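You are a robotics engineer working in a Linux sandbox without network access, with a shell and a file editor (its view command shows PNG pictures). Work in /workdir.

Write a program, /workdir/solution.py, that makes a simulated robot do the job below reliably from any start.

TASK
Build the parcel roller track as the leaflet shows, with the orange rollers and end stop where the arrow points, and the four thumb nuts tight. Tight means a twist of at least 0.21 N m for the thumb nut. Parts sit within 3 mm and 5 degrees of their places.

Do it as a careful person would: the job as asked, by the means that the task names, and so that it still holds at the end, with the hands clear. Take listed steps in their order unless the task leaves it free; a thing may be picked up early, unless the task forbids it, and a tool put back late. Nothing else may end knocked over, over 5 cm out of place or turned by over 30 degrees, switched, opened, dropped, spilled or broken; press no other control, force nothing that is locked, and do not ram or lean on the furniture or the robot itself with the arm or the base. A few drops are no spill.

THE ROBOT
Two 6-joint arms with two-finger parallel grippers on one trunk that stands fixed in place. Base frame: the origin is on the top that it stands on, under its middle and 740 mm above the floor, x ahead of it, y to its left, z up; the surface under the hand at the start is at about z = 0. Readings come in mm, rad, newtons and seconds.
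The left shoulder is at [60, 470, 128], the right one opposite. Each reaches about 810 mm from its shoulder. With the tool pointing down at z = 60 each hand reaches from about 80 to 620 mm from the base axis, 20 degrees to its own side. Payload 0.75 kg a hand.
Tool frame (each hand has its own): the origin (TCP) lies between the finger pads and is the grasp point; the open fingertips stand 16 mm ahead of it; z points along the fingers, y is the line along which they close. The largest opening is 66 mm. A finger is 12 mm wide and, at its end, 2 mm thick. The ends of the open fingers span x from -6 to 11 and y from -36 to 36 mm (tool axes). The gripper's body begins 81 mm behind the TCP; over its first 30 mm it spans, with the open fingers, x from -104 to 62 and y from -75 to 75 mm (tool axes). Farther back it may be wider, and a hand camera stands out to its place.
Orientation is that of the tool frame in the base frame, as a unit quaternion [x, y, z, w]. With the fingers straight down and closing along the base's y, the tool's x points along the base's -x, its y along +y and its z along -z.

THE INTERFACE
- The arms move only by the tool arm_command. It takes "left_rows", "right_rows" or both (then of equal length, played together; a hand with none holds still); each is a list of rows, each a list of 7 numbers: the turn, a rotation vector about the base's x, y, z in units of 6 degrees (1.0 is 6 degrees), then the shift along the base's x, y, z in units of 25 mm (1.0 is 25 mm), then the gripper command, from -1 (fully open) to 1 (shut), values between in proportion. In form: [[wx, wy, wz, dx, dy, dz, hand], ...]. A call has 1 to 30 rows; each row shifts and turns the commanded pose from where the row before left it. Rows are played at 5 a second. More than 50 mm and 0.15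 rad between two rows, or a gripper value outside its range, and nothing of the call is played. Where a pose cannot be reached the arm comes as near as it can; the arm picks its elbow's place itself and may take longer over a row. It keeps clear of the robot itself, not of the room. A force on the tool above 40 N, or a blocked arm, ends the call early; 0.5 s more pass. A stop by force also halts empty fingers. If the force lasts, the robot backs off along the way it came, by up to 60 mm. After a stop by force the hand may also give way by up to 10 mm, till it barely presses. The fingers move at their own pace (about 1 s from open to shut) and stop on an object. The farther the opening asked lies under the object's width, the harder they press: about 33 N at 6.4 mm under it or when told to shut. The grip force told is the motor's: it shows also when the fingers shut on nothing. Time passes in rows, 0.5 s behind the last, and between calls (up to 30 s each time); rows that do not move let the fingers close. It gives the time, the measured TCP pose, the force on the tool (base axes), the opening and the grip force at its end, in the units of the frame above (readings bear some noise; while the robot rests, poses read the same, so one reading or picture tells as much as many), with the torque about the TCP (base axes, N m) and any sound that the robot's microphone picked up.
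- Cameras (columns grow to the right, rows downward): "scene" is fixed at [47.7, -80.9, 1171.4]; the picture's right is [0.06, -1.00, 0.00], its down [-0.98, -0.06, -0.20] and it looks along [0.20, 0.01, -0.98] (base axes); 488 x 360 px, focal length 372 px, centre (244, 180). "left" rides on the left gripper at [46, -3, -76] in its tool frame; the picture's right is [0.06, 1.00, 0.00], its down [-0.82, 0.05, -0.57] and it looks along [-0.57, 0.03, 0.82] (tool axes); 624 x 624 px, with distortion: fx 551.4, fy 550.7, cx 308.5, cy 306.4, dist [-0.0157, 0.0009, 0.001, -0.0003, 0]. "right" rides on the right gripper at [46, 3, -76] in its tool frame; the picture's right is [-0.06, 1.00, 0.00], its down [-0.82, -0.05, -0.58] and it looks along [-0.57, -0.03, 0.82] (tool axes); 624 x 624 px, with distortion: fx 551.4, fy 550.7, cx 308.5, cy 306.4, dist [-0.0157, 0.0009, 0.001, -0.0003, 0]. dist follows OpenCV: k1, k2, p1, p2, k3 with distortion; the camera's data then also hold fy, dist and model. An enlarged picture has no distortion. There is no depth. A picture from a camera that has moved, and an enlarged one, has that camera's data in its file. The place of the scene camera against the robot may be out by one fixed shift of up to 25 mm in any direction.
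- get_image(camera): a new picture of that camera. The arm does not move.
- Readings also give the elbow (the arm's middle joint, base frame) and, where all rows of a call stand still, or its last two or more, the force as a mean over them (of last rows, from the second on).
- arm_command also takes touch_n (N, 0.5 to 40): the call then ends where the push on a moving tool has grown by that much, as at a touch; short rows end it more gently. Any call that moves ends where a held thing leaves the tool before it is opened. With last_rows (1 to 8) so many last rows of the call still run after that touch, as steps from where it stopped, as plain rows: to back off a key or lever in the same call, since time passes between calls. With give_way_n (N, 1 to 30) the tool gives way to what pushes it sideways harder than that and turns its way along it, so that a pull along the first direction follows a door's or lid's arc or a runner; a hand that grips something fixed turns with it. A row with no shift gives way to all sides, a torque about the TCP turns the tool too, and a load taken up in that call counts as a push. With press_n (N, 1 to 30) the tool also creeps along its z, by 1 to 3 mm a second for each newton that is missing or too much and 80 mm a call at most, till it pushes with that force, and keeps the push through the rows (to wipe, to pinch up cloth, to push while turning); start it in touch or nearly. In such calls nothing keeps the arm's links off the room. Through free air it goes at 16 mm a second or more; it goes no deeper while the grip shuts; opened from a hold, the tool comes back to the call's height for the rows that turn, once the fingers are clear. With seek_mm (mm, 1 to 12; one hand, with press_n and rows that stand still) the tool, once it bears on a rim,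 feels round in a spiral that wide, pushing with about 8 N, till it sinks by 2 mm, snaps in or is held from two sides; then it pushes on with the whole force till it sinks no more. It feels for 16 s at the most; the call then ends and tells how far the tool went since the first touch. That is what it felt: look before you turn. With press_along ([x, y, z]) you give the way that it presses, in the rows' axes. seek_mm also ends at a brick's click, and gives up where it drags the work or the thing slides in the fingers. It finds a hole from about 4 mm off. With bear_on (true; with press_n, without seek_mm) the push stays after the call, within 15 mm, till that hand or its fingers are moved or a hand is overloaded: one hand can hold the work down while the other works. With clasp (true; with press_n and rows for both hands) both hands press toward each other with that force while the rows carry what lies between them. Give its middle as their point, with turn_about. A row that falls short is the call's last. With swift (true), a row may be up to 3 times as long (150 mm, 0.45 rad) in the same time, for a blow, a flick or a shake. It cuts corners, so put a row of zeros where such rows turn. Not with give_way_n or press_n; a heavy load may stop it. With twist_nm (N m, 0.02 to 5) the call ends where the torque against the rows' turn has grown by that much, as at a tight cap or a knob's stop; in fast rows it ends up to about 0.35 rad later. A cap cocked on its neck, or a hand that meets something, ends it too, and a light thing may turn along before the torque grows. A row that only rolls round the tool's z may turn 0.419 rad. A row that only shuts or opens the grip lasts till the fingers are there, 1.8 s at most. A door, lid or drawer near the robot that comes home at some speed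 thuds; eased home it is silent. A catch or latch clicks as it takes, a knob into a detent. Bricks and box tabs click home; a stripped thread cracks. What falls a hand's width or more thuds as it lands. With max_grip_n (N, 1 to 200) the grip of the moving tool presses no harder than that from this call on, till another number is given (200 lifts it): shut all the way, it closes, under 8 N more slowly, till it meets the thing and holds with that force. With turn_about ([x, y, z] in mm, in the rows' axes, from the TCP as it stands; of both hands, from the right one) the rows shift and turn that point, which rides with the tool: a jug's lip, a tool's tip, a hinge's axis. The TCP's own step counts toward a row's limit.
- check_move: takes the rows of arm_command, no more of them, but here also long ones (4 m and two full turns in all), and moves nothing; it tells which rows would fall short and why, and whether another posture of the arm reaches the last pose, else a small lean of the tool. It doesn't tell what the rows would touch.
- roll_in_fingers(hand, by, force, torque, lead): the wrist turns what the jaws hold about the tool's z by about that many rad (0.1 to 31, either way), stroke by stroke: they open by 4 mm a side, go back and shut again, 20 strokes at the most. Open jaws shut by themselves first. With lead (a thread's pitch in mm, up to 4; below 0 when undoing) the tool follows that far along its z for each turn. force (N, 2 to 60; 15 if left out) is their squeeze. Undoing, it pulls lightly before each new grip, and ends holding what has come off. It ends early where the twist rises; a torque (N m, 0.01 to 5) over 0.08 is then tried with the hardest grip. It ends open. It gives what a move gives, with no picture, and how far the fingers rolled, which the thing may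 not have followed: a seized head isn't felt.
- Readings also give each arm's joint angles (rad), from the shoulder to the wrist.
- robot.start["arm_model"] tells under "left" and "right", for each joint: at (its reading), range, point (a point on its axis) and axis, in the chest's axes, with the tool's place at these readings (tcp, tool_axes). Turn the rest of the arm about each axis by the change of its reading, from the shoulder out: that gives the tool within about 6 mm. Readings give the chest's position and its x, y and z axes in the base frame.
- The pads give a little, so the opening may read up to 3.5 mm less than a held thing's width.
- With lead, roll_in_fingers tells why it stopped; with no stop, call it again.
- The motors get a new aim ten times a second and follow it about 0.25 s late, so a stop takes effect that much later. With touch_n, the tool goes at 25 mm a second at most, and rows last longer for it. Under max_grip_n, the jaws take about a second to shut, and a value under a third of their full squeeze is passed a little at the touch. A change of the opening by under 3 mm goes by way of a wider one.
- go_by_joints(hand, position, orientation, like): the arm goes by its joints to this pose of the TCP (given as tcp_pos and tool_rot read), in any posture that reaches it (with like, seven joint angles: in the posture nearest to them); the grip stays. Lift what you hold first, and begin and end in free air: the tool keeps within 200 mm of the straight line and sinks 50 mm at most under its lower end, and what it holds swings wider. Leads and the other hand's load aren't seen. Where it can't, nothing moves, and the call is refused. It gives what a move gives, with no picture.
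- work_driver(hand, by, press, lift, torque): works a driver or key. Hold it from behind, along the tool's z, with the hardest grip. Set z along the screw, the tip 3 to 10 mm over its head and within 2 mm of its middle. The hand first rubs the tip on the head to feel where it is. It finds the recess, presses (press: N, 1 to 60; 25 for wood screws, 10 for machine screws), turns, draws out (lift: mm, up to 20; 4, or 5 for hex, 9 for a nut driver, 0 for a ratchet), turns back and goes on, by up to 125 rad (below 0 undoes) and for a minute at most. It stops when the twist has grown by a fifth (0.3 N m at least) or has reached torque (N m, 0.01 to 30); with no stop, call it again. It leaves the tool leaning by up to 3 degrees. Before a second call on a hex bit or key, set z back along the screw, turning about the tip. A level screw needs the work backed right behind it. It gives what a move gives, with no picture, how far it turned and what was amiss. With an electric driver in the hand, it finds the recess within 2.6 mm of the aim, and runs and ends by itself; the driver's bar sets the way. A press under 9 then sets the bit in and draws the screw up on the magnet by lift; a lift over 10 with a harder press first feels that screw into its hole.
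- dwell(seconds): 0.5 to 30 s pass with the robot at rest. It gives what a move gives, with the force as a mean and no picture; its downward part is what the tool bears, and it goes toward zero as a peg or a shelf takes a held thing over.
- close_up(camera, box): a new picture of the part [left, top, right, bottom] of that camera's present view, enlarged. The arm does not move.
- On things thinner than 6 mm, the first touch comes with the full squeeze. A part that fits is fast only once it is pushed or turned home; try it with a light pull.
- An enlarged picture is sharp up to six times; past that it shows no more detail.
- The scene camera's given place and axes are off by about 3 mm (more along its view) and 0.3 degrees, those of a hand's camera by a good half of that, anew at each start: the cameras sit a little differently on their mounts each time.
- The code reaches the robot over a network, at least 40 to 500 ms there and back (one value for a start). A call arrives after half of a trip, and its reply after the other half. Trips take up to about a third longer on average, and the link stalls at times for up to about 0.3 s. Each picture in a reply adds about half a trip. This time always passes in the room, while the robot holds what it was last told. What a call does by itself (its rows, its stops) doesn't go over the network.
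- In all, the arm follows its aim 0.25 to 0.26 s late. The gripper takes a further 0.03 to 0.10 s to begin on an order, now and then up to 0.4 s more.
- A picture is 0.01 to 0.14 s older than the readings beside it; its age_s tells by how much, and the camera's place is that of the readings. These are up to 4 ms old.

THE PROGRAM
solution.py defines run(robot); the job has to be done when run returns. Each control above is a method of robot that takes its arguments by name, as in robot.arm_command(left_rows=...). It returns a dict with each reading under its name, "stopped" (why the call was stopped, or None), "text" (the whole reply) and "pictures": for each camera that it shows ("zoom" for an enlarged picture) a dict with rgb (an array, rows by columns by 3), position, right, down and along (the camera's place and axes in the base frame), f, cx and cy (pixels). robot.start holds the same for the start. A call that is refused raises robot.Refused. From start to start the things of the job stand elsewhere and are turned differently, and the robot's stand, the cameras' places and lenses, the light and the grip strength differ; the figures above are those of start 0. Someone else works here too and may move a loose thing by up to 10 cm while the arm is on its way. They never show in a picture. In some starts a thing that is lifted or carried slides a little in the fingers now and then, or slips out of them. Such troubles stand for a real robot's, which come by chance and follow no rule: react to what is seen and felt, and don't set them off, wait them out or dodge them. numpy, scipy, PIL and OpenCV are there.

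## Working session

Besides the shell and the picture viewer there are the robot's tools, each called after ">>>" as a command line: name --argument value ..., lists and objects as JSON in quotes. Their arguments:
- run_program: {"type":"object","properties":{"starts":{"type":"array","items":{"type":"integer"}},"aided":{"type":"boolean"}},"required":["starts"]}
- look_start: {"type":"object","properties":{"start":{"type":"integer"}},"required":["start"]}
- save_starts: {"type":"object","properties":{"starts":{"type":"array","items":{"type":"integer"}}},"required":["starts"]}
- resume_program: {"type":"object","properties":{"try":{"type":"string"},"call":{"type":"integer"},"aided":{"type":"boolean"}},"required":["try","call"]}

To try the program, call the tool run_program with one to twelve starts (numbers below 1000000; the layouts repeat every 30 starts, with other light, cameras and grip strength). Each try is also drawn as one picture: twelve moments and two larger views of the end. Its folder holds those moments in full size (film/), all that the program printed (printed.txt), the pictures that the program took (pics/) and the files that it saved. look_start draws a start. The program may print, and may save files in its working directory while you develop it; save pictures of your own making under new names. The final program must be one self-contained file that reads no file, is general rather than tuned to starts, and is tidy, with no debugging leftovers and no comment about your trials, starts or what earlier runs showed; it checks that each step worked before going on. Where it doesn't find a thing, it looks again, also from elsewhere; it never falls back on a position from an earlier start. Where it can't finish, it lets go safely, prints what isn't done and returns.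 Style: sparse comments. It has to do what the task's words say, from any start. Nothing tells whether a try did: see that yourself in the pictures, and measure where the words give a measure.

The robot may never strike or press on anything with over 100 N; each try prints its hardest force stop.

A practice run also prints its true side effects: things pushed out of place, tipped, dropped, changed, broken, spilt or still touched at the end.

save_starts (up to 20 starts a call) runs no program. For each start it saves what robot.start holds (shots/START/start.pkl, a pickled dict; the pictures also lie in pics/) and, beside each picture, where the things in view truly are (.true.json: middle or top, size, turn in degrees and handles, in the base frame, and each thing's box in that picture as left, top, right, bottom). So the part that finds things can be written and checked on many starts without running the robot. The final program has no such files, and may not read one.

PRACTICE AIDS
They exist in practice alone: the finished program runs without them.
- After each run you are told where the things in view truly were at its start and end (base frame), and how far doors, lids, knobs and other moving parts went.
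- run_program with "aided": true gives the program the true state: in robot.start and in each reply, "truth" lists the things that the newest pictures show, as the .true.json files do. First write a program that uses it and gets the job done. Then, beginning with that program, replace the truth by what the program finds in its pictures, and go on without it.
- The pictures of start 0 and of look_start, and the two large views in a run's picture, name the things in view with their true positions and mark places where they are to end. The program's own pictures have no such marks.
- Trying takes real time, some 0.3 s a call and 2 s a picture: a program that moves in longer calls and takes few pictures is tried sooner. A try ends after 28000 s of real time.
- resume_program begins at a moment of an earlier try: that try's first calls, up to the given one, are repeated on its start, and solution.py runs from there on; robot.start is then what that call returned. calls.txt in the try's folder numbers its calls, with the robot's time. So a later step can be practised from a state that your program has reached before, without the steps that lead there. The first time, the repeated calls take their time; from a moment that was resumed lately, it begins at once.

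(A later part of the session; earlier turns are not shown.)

```bash
cd /workdir; wc -l src/*.py dev/hook.py; cat src/a_base.py src/b_shapes.py
```

```text
    92 src/a_base.py
   195 src/b_shapes.py
   187 src/c_view.py
   172 src/d_arm.py
   352 src/e_world.py
   171 src/f_find.py
   205 src/g_plan.py
   181 src/h_rig.py
   579 src/i_job.py
   118 dev/hook.py
  2252 total
"""Builds the parcel roller track. Lengths are in mm, angles in rad."""
import os

os.environ.setdefault('OPENBLAS_NUM_THREADS', '1')

import cv2
import numpy as np
from scipy.linalg import block_diag
from scipy.optimize import linear_sum_assignment
from scipy.spatial import ConvexHull
from scipy.spatial.transform import Rotation

cv2.setNumThreads(1)
PI = np.pi
DEG = PI / 180


# ---------------------------------------------------------------- poses

def pose(p=(0, 0, 0), R=None):
    T = np.eye(4)
    T[:3, 3] = p
    if R is not None:
        T[:3, :3] = R
    return T


def turn(axis, angle):
    """Rotation about x, y or z, or a stack of them."""
    i, j = {'x': (1, 2), 'y': (2, 0), 'z': (0, 1)}[axis]
    T = np.tile(np.eye(4), np.shape(angle) + (1, 1))
    T[..., i, i] = T[..., j, j] = np.cos(angle)
    T[..., j, i] = np.sin(angle)
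    T[..., i, j] = -np.sin(angle)
    return T


def shift(x=0., y=0., z=0.):
    return pose((x, y, z))


def flat(x, y, z, yaw):
    return shift(x, y, z) @ turn('z', yaw)


def inv(T):
    return np.linalg.inv(T)


def exp6(x):
    return pose(x[:3], cv2.Rodrigues(np.array(x[3:], float))[0])


def log6(T):
    return np.r_[T[:3, 3], Rotation.from_matrix(T[:3, :3]).as_rotvec()]


def apply(T, X):
    return np.asarray(X, float) @ np.swapaxes(T[..., :3, :3], -1, -2) + (T[:3, 3] if T.ndim == 2 else T[..., None, :3, 3])


def adjoint(T):
    """Maps a small motion in the frame T to the same motion about the base's origin."""
    R, A = T[:3, :3], np.zeros((6, 6))
    A[:3, :3] = A[3:, 3:] = R
    A[:3, 3:] = np.cross(T[:3, 3], R.T).T
    return A


def norm(v):
    return np.linalg.norm(v, axis=-1)


def unit(v):
    return v / np.maximum(norm(v), 1e-12)[..., None]


def wrap(a):
    return (a + PI) % (2 * PI) - PI


def yaw_of(T):
    return np.arctan2(T[1, 0], T[0, 0])


def between(A, B, t):
    """Poses on the straight way from A to B."""
    d = log6(inv(A) @ B)
    return np.array([A @ exp6(d * k) for k in t])


DOWN = turn('y', PI)


# ---------------------------------------------------------------- the kit

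TABLE, GREY, RED, BLUE, YELLOW, BLACK, STEEL, ORANGE, WOOD, BRASS, ROBOT, HOLE = range(12)
CORNER, ROD, DECAL = range(3)
# Under its thread, a stud widens in a step.
STUD_X, STUD_Y, STUD_TOP, STUD_STEP = 142., 60., 78., 62.7
PITCH, TIGHT, FIRM = 1.25, .21, .36
NOTCHES = 36. * np.arange(-3, 4)
RACK_HEIGHT = 23.6
AXES = {'x': np.eye(3)[[1, 2, 0]], 'y': np.array([[1., 0, 0], [0, 0, 1], [0, -1, 0]]), 'z': np.eye(3)}


def circle(r, centre=(0, 0), n=32):
    a = np.arange(n) * 2 * PI / n
    return r * np.c_[np.cos(a), np.sin(a)] + centre


def rect(x0, x1, y0, y1):
    return np.array([[x0, y0], [x1, y0], [x1, y1], [x0, y1]], float)


def prism(poly, lo, hi, axis='z'):
    return np.array([[*p, z] for p in poly for z in (lo, hi)]) @ AXES[axis]


class Shape:
    """Convex solids, which hide and block, and the edges that a camera sees."""

    def __init__(self, rough=.17):
        self.solids, self.edges, self.boxes, self.rounding = [], [], [], []
        self.rough = rough

    def solid(self, points, material, axis='z', radius=0.):
        planes = np.unique(ConvexHull(points).equations.round(5), axis=0)
        self.solids.append((planes[:, :3], -planes[:, 3], material))
        self.boxes.append([np.min(points, 0), np.max(points, 0)])
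        self.rounding.append((AXES[axis], radius))
        return self

    def edge(self, a, b, n1, n2, material, kind, radius=0.):
        self.edges.append(np.r_[a, b, n1, n2, material, kind, radius])

    def outline(self, poly, lo, hi, material, radius, axis='z', sides=True, bottom=True):
        M = AXES[axis]
        d = unit(np.roll(poly, -1, 0) - poly)
        n = np.c_[d[:, 1], -d[:, 0], 0 * d[:, 0]] @ M
        for i, (a, b) in enumerate(zip(poly, np.roll(poly, -1, 0))):
            for z, face in [(hi, M[2])] + [(lo, -M[2])] * bottom:
                self.edge(np.r_[a, z] @ M, np.r_[b, z] @ M, n[i], face, material, CORNER, radius)
            if sides and d[i - 1, 0] * d[i, 1] > d[i - 1, 1] * d[i, 0]:
                self.edge(np.r_[a, lo] @ M, np.r_[a, hi] @ M, n[i - 1], n[i], material, CORNER, radius)
        return self

    def box(self, x, y, height, material, radius, bottom=True):
        poly = rect(-x, x, -y, y)
        return self.solid(prism(poly, 0, height), material).outline(poly, 0, height, material, radius, bottom=bottom)

    def rod(self, r, lo, hi, material, radius, centre=(0, 0), axis='z'):
        M = AXES[axis]
        self.solid(prism(circle(1.02 * r, centre, 12), lo, hi, axis), material, axis, r)
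        for a, b in (lo, hi), (hi, lo):
            self.edge(np.r_[centre, a] @ M, np.r_[centre, b] @ M, M[0], M[1], material, ROD, r)
        return self if radius is None else self.outline(circle(r, centre), lo, hi, material, radius, axis, sides=False)

    def stud(self, centre):
        rim = np.c_[circle(3, centre, 24), np.full(24, STUD_TOP)]
        for a, b in zip(rim, np.roll(rim, -1, 0)):
            self.edge(a, b, unit(np.cross(unit(b - a), [0, 0, 1]) + [0, 0, 1]), [0, 0, 1], STEEL, CORNER)
        return self.rod(3.9, 10, STUD_TOP - 2, STEEL, None, centre).solid(prism(circle(3.1, centre, 8), 70, STUD_TOP), STEEL)

    def decal(self, poly, z, material, up=1):
        for a, b in zip(poly, np.roll(poly, -1, 0)):
            d = unit(b - a)
            self.edge(np.r_[a, z], np.r_[b, z], [0, 0, up], [d[1], -d[0], 0], material, DECAL)
        return self

    def holes(self, r, xs, top):
        for x in xs:
            self.decal(circle(r, (x, 0)), top, HOLE).decal(circle(r, (x, 0)), 0, HOLE, -1)
        return self

    def done(self):
        self.boxes = np.array(self.boxes)
        self.lo, self.hi = self.boxes[:, 0].min(0), self.boxes[:, 1].max(0)
        self.middle, self.size = (self.lo + self.hi) / 2, norm(self.hi - self.lo) / 2
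        if self.edges:
            E = np.array(self.edges)
            length = norm(E[:, 3:6] - E[:, :3])
            n = np.maximum(1, length.round()).astype(int)
            t = np.concatenate([(np.arange(k) + .5) / k for k in n])[:, None]
            self.E, self.step = np.repeat(E, n, 0), np.repeat(length / n, n)
            self.X = self.E[:, :3] * (1 - t) + self.E[:, 3:6] * t
            self.tangent = unit(self.E[:, 3:6] - self.E[:, :3])
            self.rank = np.arange(len(t)) * 0.6180339887 % 1
            self.skin = self.X[self.rank < self.step / 12]
        return self

    def contour(self, k, eye):
        """The edge points k seen from eye: place, outward direction, whether shown, whether an inner crease."""
        E, X = self.E[k], self.X[k]
        n1, n2, kind, r = E[:, 6:9], E[:, 9:12], E[:, 13:14], E[:, 14:]
        v = unit(eye - X)
        f1, f2 = (n1 * v).sum(1, keepdims=True), (n2 * v).sum(1, keepdims=True)
        crease = (kind == CORNER) & (f1 > 0) & (f2 > 0)
        out = unit(np.cross(self.tangent[k], v))
        side = (out * np.where(crease, n1 - n2, np.where(kind == DECAL, n2, n1 + n2))).sum(1, keepdims=True)
        out = np.where((side < 0) & (kind != ROD), -out, out)
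        shown = (kind == ROD) | (f1 > .15 * (kind == DECAL)) | (kind == CORNER) & (f2 > 0)
        X = X - (kind == CORNER) * r * (n1 + n2) / (1 + (n1 * n2).sum(1, keepdims=True))
        shown &= ~crease | ~np.isin(E[:, 12:13], (BLACK, BRASS))
        return X + r * np.where(crease, unit(n1 + n2), out), out, shown[:, 0], crease[:, 0]


def bed_shape():
    arrow = np.array([[-108.3, -10], [52.7, -10], [52.7, -29.7], [113.1, 0], [52.7, 29.7], [52.7, 10], [-108.3, 10]])
    s = Shape().box(160, 75, 10, GREY, .9, bottom=False).decal(arrow, 10.35, RED)
    s.solid(prism(arrow[[0, 1, 5, 6]], 1, 10.35), RED).solid(prism(arrow[2:5], 1, 10.35), RED)
    for centre in rect(-STUD_X, STUD_X, -STUD_Y, STUD_Y):
        s.stud(centre)
    return s.done()


def rail_shape():
    w, c, floor = 3.5, 1.5, 19.7
    poly = [(-156, 0), (156, 0), (156, 30)]
    for x in NOTCHES[::-1]:
        poly += [(x + w + c, 30), (x + w, 30 - c), (x + w, floor), (x - w, floor), (x - w, 30 - c), (x - w - c, 30)]
    s = Shape().outline(np.array(poly + [(-156, 30)], float), -9, 9, BLUE, .55, 'y')
    s.solid(prism(rect(-156, 156, -9, 9), 0, floor), BLUE)
    for a, b in zip(np.r_[-156, NOTCHES + w], np.r_[NOTCHES - w, 156]):
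        tooth = [(a, floor), (b, floor), (b, 30 - c), (b - c * (b < 156), 30), (a + c * (a > -156), 30), (a, 30 - c)]
        s.solid(prism(tooth, -9, 9, 'y'), BLUE)
    return s.holes(4.75, (-STUD_X, STUD_X), 30).done()


def roller_shape(material):
    s = Shape(.25).rod(10, -46.1, 46.1, material, .6, axis='x').rod(9, -49.1, 49.1, BLACK, .4, axis='x')
    return s.rod(3, -66, 66, STEEL, .4, axis='x').done()


def nut_shape():
    head = circle(14, n=12) @ turn('z', 15 * DEG)[:2, :2]
    s = Shape(.3).solid(prism(head, 5, 15), BRASS, radius=14).outline(head, 5, 15, BRASS, .3)
    return s.rod(7.7, 0, 5, BRASS, .1).decal(circle(4.3), 15, HOLE).done()


def block(x0, x1, y0, y1, z0, z1, material=ROBOT, shape=None):
    return (shape or Shape()).solid(prism(rect(x0, x1, y0, y1), z0, z1), material)


SHAPES = {
    'bed': bed_shape(),
    'rail': rail_shape(),
    'steel': roller_shape(STEEL),
    'orange': roller_shape(ORANGE),
    'bar': Shape().box(156, 8, 16, YELLOW, .5).holes(4.75, (-STUD_X, STUD_X), 16).done(),
    'stop': Shape().box(74, 9, 12, RED, .5).box(30, 13, 24, BLACK, 3, bottom=False).holes(4.75, (-STUD_Y, STUD_Y), 12).done(),
    'spacer': Shape().rod(9.5, 0, 12, BLACK, .4).holes(4.65, [0], 12).done(),
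    'nut': nut_shape(),
}
COUNT = {'bed': 1, 'rail': 2, 'bar': 2, 'stop': 1, 'orange': 2, 'steel': 5, 'nut': 4, 'spacer': 2}
NAMES = {'rail': 'notched rail', 'steel': 'steel roller', 'orange': 'brake roller', 'bar': 'guide bar', 'stop': 'end stop',
         'spacer': 'spacer', 'nut': 'thumb nut'}
GOALS = {
    'rail': [shift(0, y, 10.6) for y in (-STUD_Y, STUD_Y)],
    'steel': [flat(x, 0, 33.3, PI / 2) for x in NOTCHES[:5]],
    'orange': [flat(x, 0, 33.3, PI / 2) for x in NOTCHES[5:]],
    'bar': [shift(0, y, 40.6) for y in (-STUD_Y, STUD_Y)],
    'stop': [flat(STUD_X, 0, 56.6, PI / 2)],
    'spacer': [shift(-STUD_X, y, 56.6) for y in (-STUD_Y, STUD_Y)],
    'nut': [shift(x, y, 68.6) for x, y in rect(-STUD_X, STUD_X, -STUD_Y, STUD_Y)],
}
ROLLERS, ROUND = ('steel', 'orange'), ('spacer', 'nut')
RACK = block(-66, 66, -29, 29, 0, 6, WOOD)
RACK = block(52, 62, -29, 29, 0, 27, WOOD, block(-62, -52, -29, 29, 0, 27, WOOD, RACK)).done()
MAST = block(-33, 33, -33, 33, 0, 700, shape=block(-48, 48, -48, 48, 0, 50)).done()
FOOT = Shape().rod(112, 0, 40, ROBOT, None).rod(62, 0, 175, ROBOT, None).done()
LEAFLET = block(0, 150, -216, 216, 0, 320).done()

# A finger's cross-sections in the tool frame: z, x from, x to, inner y, outer y.
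FINGER = np.array([[16, -3, 8, 0, 2], [-36, -22, 24, 3.8, 23.5], [-54, -29, 29, 5.3, 26.5], [-81, -21, 21, 7, 26.5]])
PALM = block(-30, 30, -77, 77, -125, -81, shape=block(-40, 40, -40, 40, -245, -125))
PALM = block(-128, -30, -26, 26, -142, -84, shape=block(30, 62, -12, 12, -92, -66, shape=PALM)).done()
LINK = block(-36, 36, -36, 36, 0, 300, shape=block(-60, 60, -50, 50, -55, 55)).done()


def finger_shape(side, grow=1.2):
    points = [[x, side * y, z + grow] for z, x0, x1, y0, y1 in FINGER
              for x in (x0 - grow, x1 + grow) for y in (y0 - grow / 2, y1 + grow)]
    return Shape().solid(np.array(points), ROBOT).done()


FINGERS = {side: finger_shape(side) for side in (-1, 1)}
```

```bash
cd /workdir; cat src/c_view.py src/d_arm.py
```

```text
# ---------------------------------------------------------------- pictures

# For each material, the ranges of log(red/green), log(blue/green) and brightness, with the table as white.
LOOK = np.float32([
    [-.12, .16, -.22, .12, .40, 1.5],
    [-.20, .08, -.08, .20, .12, .72],
    [.60, 1.5, -.30, .20, .15, 1.1],
    [-.95, -.25, .35, 1.0, .08, .95],
    [.03, .36, -1.5, -.55, .20, 1.3],
    [-.20, .20, -.20, .20, .00, .36],
    [-.25, .30, -.45, .25, .22, 2.2],
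    [.50, 1.1, -1.3, -.45, .20, 1.2],
    [.12, .42, -.58, -.22, .18, 1.1],
    [.15, .55, -1.5, -.55, .18, 1.3],
    [-.20, .20, -.20, .20, .00, .45],
    [-2., 2.0, -2.0, 2.0, .00, 2.0]])


def traits(colour):
    q = np.log(np.maximum(colour, 0) + np.float32(.04))
    return q[..., 0] - q[..., 1], q[..., 2] - q[..., 1], (colour[..., 0] + colour[..., 1] + colour[..., 2]) / 3


def likeness(seen, material, give=(.12, .12, .1)):
    B = LOOK[material]
    return np.exp(-.5 * sum((np.maximum(np.maximum(B[..., 2 * i] - t, t - B[..., 2 * i + 1]), 0) / give[i]) ** 2
                            for i, t in enumerate(seen)))


def cast(eye, rays, bodies):
    """Depth, material and body that each ray meets first."""
    depth = eye[2] / np.maximum(-rays[:, 2], 1e-6)
    material, who = np.zeros(len(rays), int), np.full(len(rays), -1)
    ahead = unit(rays)
    for i, (shape, T) in enumerate(bodies):
        c = apply(T, shape.middle) - eye
        k = np.flatnonzero(ahead @ c >= np.sqrt(c @ c - shape.size ** 2)) if norm(c) > shape.size else np.arange(len(rays))
        o, d = (eye - T[:3, 3]) @ T[:3, :3], rays[k] @ T[:3, :3] + 1e-9
        t0, t1 = (shape.lo - o) / d, (shape.hi - o) / d
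        inside = np.maximum(np.minimum(t0, t1).max(1), 0) < np.maximum(t0, t1).min(1)
        k, d = k[inside], d[inside]
        for normals, offsets, m in shape.solids if len(k) else ():
            slope = normals @ d.T + 1e-12
            t = (offsets - normals @ o)[:, None] / slope
            near, far = np.where(slope < 0, t, 0).max(0), np.where(slope > 0, t, 1e9).min(0)
            hit = (near > 0) & (near < far) & (near < depth[k])
            depth[k[hit]], material[k[hit]], who[k[hit]] = near[hit], m, i
    return depth, material, who


class View:
    def __init__(self, camera, picture):
        self.camera, self.rgb = camera, np.asarray(picture['rgb'], np.uint8)
        self.size = np.array(self.rgb.shape[1::-1])
        self.f = np.array([picture['f'], picture.get('fy') or picture['f']], float)
        self.c = np.array([picture['cx'], picture['cy']]) - .5
        self.k = np.zeros(5) if picture.get('dist') is None else np.array(picture['dist'], float)
        U, _, V = np.linalg.svd(np.c_[picture['right'], picture['down'], picture['along']])
        self.given = pose(picture['position'], U @ V)

    def pixels(self, Xc):
        x = Xc[..., :2] / np.maximum(Xc[..., 2:], 1e-3)
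        r2, p = np.minimum((x * x).sum(-1, keepdims=True), 4), self.k[[3, 2]]
        return (x * (1 + r2 * (self.k[0] + r2 * self.k[1]) + 2 * (x @ p)[..., None]) + r2 * p) * self.f + self.c

    def rays(self, u):
        x = np.c_[(u - self.c) / self.f, np.ones(len(u))]
        for _ in range(2):
            x[:, :2] += (u - self.pixels(x)) / self.f
        return x

    def within(self, u, margin=4):
        return ((u >= margin) & (u <= self.size - 1 - margin)).all(-1)

    def balance(self, Tc, bodies, white):
        """Scales the colours so that the table is white; gives the table's colour."""
        u = np.stack(np.meshgrid(*[np.linspace(3, n - 4, 36).astype(int) for n in self.size]), -1).reshape(-1, 2)
        rays = self.rays(u) @ Tc[:3, :3].T
        depth, _, who = cast(Tc[:3, 3], rays, bodies)
        X = Tc[:3, 3] + rays * depth[:, None]
        colour = self.rgb[u[:, 1], u[:, 0]] + 1.
        tinted = colour / (white if white is not None else colour.mean())
        plain = (who < 0) & (abs(X[:, 0] - 280) < 280) & (abs(X[:, 1]) < 560) & (colour.min(1) > 12)
        plain &= np.ptp(tinted, axis=1) < (.35 if white is None else .18) * tinted.mean(1)
        if white is not None:
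            plain &= tinted.mean(1) > .68
        if plain.sum() > 60 or white is None:
            colour = colour[plain if plain.any() else ...]
            level = colour.sum(1)
            white = np.median(colour[(level >= np.percentile(level, 55)) & (level <= np.percentile(level, 92))], 0)
        self.image = (self.rgb / white).astype(np.float32)
        return white

    def samples(self, Tc, bodies, wanted, gap=7):
        """Points on those edges of the wanted bodies that this picture should show."""
        found = [np.zeros((0, 12))]
        for i in wanted:
            shape, T = bodies[i]
            M = inv(Tc) @ T
            centre = apply(M, shape.middle)
            reach = shape.size * self.f[0] / max(centre[2] - shape.size, 1)
            if centre[2] < -shape.size or centre[2] > shape.size and not self.within(self.pixels(centre), -1.5 * reach):
                continue
            spacing = np.clip(shape.size * self.f[0] / max(centre[2], 20) / 8, 2, gap)
            k = np.flatnonzero(shape.rank < self.f[0] / np.maximum(apply(M, shape.X)[:, 2], 20) * shape.step / spacing)
            X, out, shown, crease = shape.contour(k, inv(M)[:3, 3])
            Xc = apply(M, X)
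            u = self.pixels(Xc)
            along = 10 * (self.pixels(apply(M, X + .1 * shape.tangent[k])) - u)
            n = unit(along[:, ::-1] * [1, -1])
            n *= np.sign(((self.pixels(apply(M, X + .1 * out)) - u) * n).sum(1, keepdims=True))
            keep = shown & (Xc[:, 2] > 20) & self.within(u) & (shape.rank[k] < norm(along) * shape.step[k] / spacing)
            found.append(np.c_[np.full(len(k), i), X, u, n, Xc[:, 2], crease, shape.E[k, 12:14]][keep])
        A = np.vstack(found)
        body, u, n, z, material, kind = A[:, 0], A[:, 4:6], A[:, 6:8], A[:, 8], A[:, 10], A[:, 11]
        off = n * np.maximum(2.5, .6 * self.f[0] / z)[:, None]
        depth, met, who = (a.reshape(3, -1) for a in
                           cast(Tc[:3, 3], self.rays(np.vstack([u - off, u + off, u])) @ Tc[:3, :3].T, bodies))
        keep = (who[0] == body) & ((met[0] == material) | (kind == DECAL)) & ((met[1] == material) == (A[:, 9] > 0))
        keep &= (depth[2] > z - np.where(kind == ROD, 12, 4)) & ((depth[1] > z - 3) | (who[1] == body))
        S = dict(body=body.astype(int), X=A[:, 1:4], u=u, n=n, z=z, inner=material.astype(int), outer=met[1])
        return {name: a[keep] for name, a in S.items()}

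    def match(self, S, u, reach):
        """Looks across each sample for its edge, up to reach pixels from u; gives the offsets and how well they fit."""
        R = int(np.ceil(reach.max()))
        k = np.arange(-R - 3, R + 4, dtype=np.float32)
        u, n = np.float32(u), np.float32(S['n'])
        P = sum(cv2.remap(self.image, u[:, :1] + n[:, :1] * k + a * n[:, 1:], u[:, 1:] + n[:, 1:] * k - a * n[:, :1],
                          cv2.INTER_LINEAR, borderMode=cv2.BORDER_REPLICATE) for a in (-1.2, 0, 1.2)) / 3
        slope = np.sqrt(((P[:, 2:] - P[:, :-2]) ** 2).sum(2)) / 2
        before, g, after = slope[:, 1:-3], slope[:, 2:-2], slope[:, 3:-1]
        i, j = np.nonzero((g >= before) & (g > after) & (g > .012) & (abs(k[3:-3]) <= reach[:, None] + .5))
        inner, outer, beyond = S['inner'][i], S['outer'][i], traits(P[i, j + 6])
        fits = likeness(beyond, outer)
        distinct = (inner != outer) & (inner != STEEL) & (inner != HOLE) & (outer != STEEL)
        fits = np.where(distinct, np.maximum(fits, .3) * (1.05 - likeness(beyond, inner) * (1 - fits)),
                        np.maximum(fits, .3 * (inner == STEEL)))
        fits *= likeness(traits(P[i, j]), inner) * g[i, j] / (g[i, j] + .04)
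        score = np.zeros(g.shape)
        score[i, j] = fits * np.exp(-.6 * (k[3:-3][j] / reach[i]) ** 2)
        i, j = np.arange(len(g)), score.argmax(1)
        a, b, c = before[i, j], g[i, j], after[i, j]
        return j - R + np.clip(.5 * (a - c) / np.minimum(a - 2 * b + c, -1e-6), -.5, .5), score[i, j] * (score[i, j] > .08)

    def best_shift(self, sets, reach):
        """Of several sets of samples, the one that a shift of up to reach pixels lays best on the picture."""
        step = int(np.clip(reach // 16, 2, 6))
        R = int(reach // step) + 1
        small = traits(cv2.resize(self.image, None, fx=1 / step, fy=1 / step, interpolation=cv2.INTER_AREA))
        maps = [np.pad(likeness(small, m), R + 4, constant_values=.3) for m in range(HOLE)]
        best = (-1, 0, np.zeros(2))
        for index, S in enumerate(sets):
            k = np.flatnonzero((S['inner'] != S['outer']) & (S['inner'] != HOLE))
            k = k[::len(k) // 300 + 1]
            a, b = ((S['u'][k] + s * (step + 1) * S['n'][k] + .5) // step + 4 for s in (-1, 1))
            total = np.zeros((2 * R + 1,) * 2)
            for (x, y), (p, q), m in zip(a.astype(int), b.astype(int), S['inner'][k]):
                total += maps[m][y:y + 2 * R + 1, x:x + 2 * R + 1] * (1 - maps[m][q:q + 2 * R + 1, p:p + 2 * R + 1])
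            total /= len(k) + 10
            if total.max() > best[0]:
                best = (total.max(), index, (np.array(np.unravel_index(total.argmax(), total.shape))[::-1] - R) * step)
        return best

    def from_above(self, Tc, xs, ys, z):
        """The picture laid on the level plane at height z, and where it covers that plane."""
        M = inv(Tc).astype(np.float32)
        Xc = np.float32(xs)[:, None, None] * M[:3, 0] + np.float32(ys)[None, :, None] * M[:3, 1] + (z * M[:3, 2] + M[:3, 3])
        u = self.pixels(Xc).astype(np.float32)
        return cv2.remap(self.image, u, None, cv2.INTER_LINEAR), self.within(u, 1) & (Xc[..., 2] > 30)


def stitch(whole, tiles):
    """One large picture from enlarged parts of a fixed camera's view."""
    views = [View('scene', t) for t in tiles]
    f = views[0].f[0]
    corners = np.array([[(-v.c * f / v.f), ((v.size - v.c) * f / v.f)] for v in views])
    centre, size = -corners[:, 0].min(0), np.ptp(corners.reshape(-1, 2), axis=0).astype(int)
    rgb = np.zeros((size[1], size[0], 3), np.uint8)
    for v in [View('scene', whole)] + views:
        s = f / v.f[0]
        M = np.c_[s * np.eye(2), centre - s * v.c]
        cover = cv2.warpAffine(np.full(v.rgb.shape[:2], 255, np.uint8), M, tuple(size)) == 255
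        rgb[cover] = cv2.warpAffine(v.rgb, M, tuple(size), flags=cv2.INTER_CUBIC, borderMode=cv2.BORDER_REPLICATE)[cover]
    return View('scene', dict(whole, rgb=rgb, f=f, fy=f, dist=None, cx=centre[0] + .5, cy=centre[1] + .5))


# ---------------------------------------------------------------- the arms

JOINTS = [0, 1, 3, 4, 5, 6]
# What is learnt about an arm, in groups of six: its joints' zeros, its foot, its sag, its camera's mount, and the rest.
ZERO, BASE, SAG, MOUNT, REST = (slice(6 * i, 6 * i + 6) for i in range(5))
ARM_DOUBT = np.r_[.03, .02, .025, .06, .05, .05, 2, 2, 2, .005, .005, .005, 0, .0006, .003, .008, .008, 0,
                  1.5, 1.5, 1.5, .004, .004, .004, .3, .3, .3, .001, .001, .001]
WEIGHTS = np.array([1., .9, .9]) * 9.81e-3


def finger_points():
    z = 16 - np.array([0, 3, 7, 11, 16, 22, 29, 37, 46, 56, 70, 85])
    x0, x1, y0, y1 = (np.interp(-z, -FINGER[:, 0], FINGER[:, i]) for i in range(1, 5))
    rim = [np.c_[x0 + (x1 - x0) * t, y, z] for y, n in ((y0, 3), (y1, 5)) for t in np.linspace(0, 1, n)]
    return np.vstack(rim)


FINGER_POINTS = finger_points()
PALM_BALLS = np.array([[0, y, -108, 35] for y in (-56, -19, 19, 56)] + [
    [-55, 0, -113, 35], [-96, 0, -113, 37], [46, 0, -80, 19], [0, 0, -155, 48], [0, 0, -205, 50]], float)


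class Arm:
    def __init__(self, name, start):
        self.name, self.side = name, 1 if name == 'left' else -1
        model = start['arm_model'][name]
        point = np.array(model['point'], float)
        self.shoulder = point[1] + np.round(start['chest position'])
        self.lengths = norm(point[3] - point[1]), norm(point[5] - point[3]), norm(model['tcp'] - point[5])
        self.bend = model['at'][3] - np.arccos(unit(point[3] - point[1]) @ unit(point[5] - point[3]))
        self.sign = np.where([1, 0, 0, 1, 0, 1], np.round(model['axis'][0][2]), 1)
        self.limits = np.array(model['range'])[JOINTS].T + [[.06], [-.06]]
        self.limits[0, [2, 3, 4]] = self.bend + .48, -1.6, .3
        self.limits[1, 3] = 1.6
        self.x = np.zeros(30)
        self.read(start)
        self.mount = inv(self.frames(self.a)[-1]) @ View(name, start['pictures'][name]).given
        self.squeeze, self.held, self.last_seen = -1., None, self.a
        self.drive = Drive(self)

    def read(self, reply):
        """Joint angles that fit both the joint readings and the finer reading of the TCP."""
        a = np.array(reply[self.name + '_joint angles'])[JOINTS] * self.sign
        F = self.frames(a)
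        T = pose(reply[self.name + '_tcp_pos'], Rotation.from_quat(reply[self.name + '_tool_rot']).as_matrix())
        w = 1 / np.array([.1, .1, .1, .001, .001, .001])
        J = inv(adjoint(F[-1])) @ self.twists(F) * w[:, None]
        self.a = a + np.linalg.solve(J.T @ J + np.eye(6) / .0007 ** 2, J.T @ (w * log6(inv(F[-1]) @ T)))
        self.width = reply[self.name + '_grip_width']
        self.twist = -np.array(reply[self.name + '_moment']) @ T[:3, 2]

    def frames(self, a):
        """The frames after the six joints, and the tool's, as the robot reckons them."""
        a = np.moveaxis(np.asarray(a), -1, 0)
        steps = [turn('y', a[1] + self.bend), shift(z=self.lengths[0]) @ turn('y', a[2] - self.bend),
                 shift(z=self.lengths[1]) @ turn('z', a[3]), turn('y', a[4]), turn('z', a[5]), shift(z=self.lengths[2])]
        F = [pose(self.shoulder) @ turn('z', a[0])]
        for step in steps:
            F.append(F[-1] @ step)
        return F

    def twists(self, F):
        axes = np.array([T[:3, i] for T, i in zip(F, (2, 1, 1, 2, 1, 2))])
        return np.c_[np.cross([T[:3, 3] for T in F[:6]], axes), axes].T

    def angles(self, T):
        upper, fore, hand = self.lengths
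        w = T[..., :3, 3] - hand * T[..., :3, 2] - self.shoulder
        swing = np.arctan2(w[..., 1], w[..., 0])
        elbow = np.arccos(np.clip(((w * w).sum(-1) - upper ** 2 - fore ** 2) / (2 * upper * fore), -1, np.cos(.36)))
        lean = np.arctan2(norm(w[..., :2]), w[..., 2]) - np.arctan2(fore * np.sin(elbow), upper + fore * np.cos(elbow))
        M = turn('y', -lean - elbow) @ turn('z', -swing) @ T
        return np.stack([swing, lean - self.bend, elbow + self.bend, np.arctan2(M[..., 1, 2], M[..., 0, 2]),
                         np.arccos(np.clip(M[..., 2, 2], -1, 1)), np.arctan2(M[..., 2, 1], -M[..., 2, 0])], -1)

    def loads(self, a):
        """Roughly, gravity's torque on each joint."""
        F = self.frames(a)
        p = [T[..., :3, 3] for T in F]
        masses = np.stack([(p[1] + p[2]) / 2, (p[2] + p[3]) / 2, .6 * p[3] + .4 * p[6]], -2)
        torque = []
        for i, (axis, first) in enumerate(zip((2, 1, 1, 2, 1, 2), (0, 0, 1, 2, 2, 2))):
            r = WEIGHTS[first:] @ (masses[..., first:, :] - p[i][..., None, :])
            torque.append(r[..., 0] * F[i][..., 1, axis] - r[..., 1] * F[i][..., 0, axis])
        return np.stack(torque, -1)

    def base(self):
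        return pose(self.shoulder) @ exp6(self.x[BASE]) @ pose(-self.shoulder)

    def true_frames(self, a):
        B = self.base()
        F = [B @ T for T in self.frames(a + self.x[ZERO] + self.x[SAG] * self.loads(a))]
        return F[:-1] + [F[-1] @ exp6(self.x[REST])]

    def tool(self, a=None):
        """Where the tool truly is at these readings."""
        return self.true_frames(self.a if a is None else a)[-1]

    def solve(self, T):
        """The readings at which the tool is truly at T."""
        a = self.angles(inv(self.base()) @ T @ inv(exp6(self.x[REST]))) - self.x[ZERO]
        return a - self.x[SAG] * self.loads(a)

    def aside(self, swing, radius, height):
        """A posture with the hand high up, swung out to the arm's own side."""
        return self.angles(pose(self.shoulder * [1, 1, 0]) @ turn('z', self.side * swing) @ shift(radius, 0, height) @ DOWN)

    def room(self, a):
        """How far the joints are from their limits."""
        return np.minimum(a - self.limits[0], self.limits[1] - a).min(-1)

    def bodies(self, a=None):
        F = self.true_frames(self.a if a is None else a)
        fingers = [(FINGERS[s], F[6] @ shift(y=s * self.width / 2)) for s in FINGERS]
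        return fingers + [(PALM, F[6]), (LINK, F[1]), (LINK, F[2]), (FOOT, pose(self.shoulder * [1, 1, 0]))]

    def balls(self, a):
        """Centres and radii of balls that cover the arm down to the palm."""
        F = self.true_frames(a)
        along = np.outer([0, 75, 150, 225], [0, 0, 1])
        centres = np.concatenate([apply(F[6], PALM_BALLS[:, :3]), apply(F[2], along), apply(F[1], along[3:])], -2)
        return centres, np.r_[PALM_BALLS[:, 3], 66, 46, 46, 46, 46]


# For each joint: its sag for each N m of load, and how far it trails through friction at no load and for each N m.
DROOP = np.array([0, 2.55, 2.15, 10, 3.2, 0]) / 1000
FRICTION = np.array([[2.5, 3.2, 7.3, 2.3, 2.9, 2.7], [0, 1.45, 0, 5, 5, 0]]) / 1000


class Drive:
    """A Kalman filter over where an arm's command stands, a drifting offset of each joint, and each joint's friction."""

    def __init__(self, arm):
        self.arm, self.offset, self.scale = arm, np.zeros(6), np.ones(6)
        self.P = np.diag(np.r_[np.zeros(6), np.full(6, .002), np.full(6, .25)] ** 2)
        self.resume()

    def friction(self, a):
        return FRICTION[0] + FRICTION[1] * abs(self.arm.loads(a))

    def aim(self, a, sliding):
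        """The command that brings joints which slide that way to a."""
        return self.arm.frames(a - DROOP * self.arm.loads(a) - self.offset + self.scale * self.friction(a) * sliding)[-1]

    def jacobian(self):
        F = self.arm.frames(self.arm.a)
        return inv(adjoint(F[-1]) @ block_diag(F[-1][:3, :3].T, np.eye(3))) @ self.arm.twists(F)

    def resume(self):
        """After a stop, the command is one that holds the arm where it is."""
        self.command = self.aim(self.arm.a, 0)
        A = self.jacobian() * self.friction(self.arm.a) * .7
        self.P[:6] = self.P[:, :6] = 0
        self.P[:6, :6] = A @ A.T

    def learn(self, start, goal, sliding):
        a, friction, way = self.arm.a, self.friction(goal), norm(goal - start)
        size, keep = np.sqrt(friction / .003), np.exp(-way / .15 - .05)
        error = np.clip(a - goal, -.02, .02) + (1 - keep) * self.offset
        self.offset *= keep
        self.P[6:12] *= keep
        self.P[:, 6:12] *= keep
        self.P[6:12, 6:12] += np.diag((1 - keep ** 2) * (.0023 * size) ** 2)
        k = (abs(sliding) == 1) & (((a - start) * sliding > .001) | (abs(goal - start) > .003))
        H = np.c_[inv(self.jacobian()), np.eye(6), -np.diag(friction * sliding)][k]
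        gain = self.P @ H.T @ inv(H @ self.P @ H.T + np.diag((.002 * size[k]) ** 2))
        x = gain @ error[k]
        self.P -= gain @ H @ self.P
        self.command = pose(x[:3]) @ self.command @ exp6(np.r_[0, 0, 0, x[3:6]])
        self.offset, self.scale = self.offset + x[6:12], np.clip(self.scale + x[12:], .4, 2)
```

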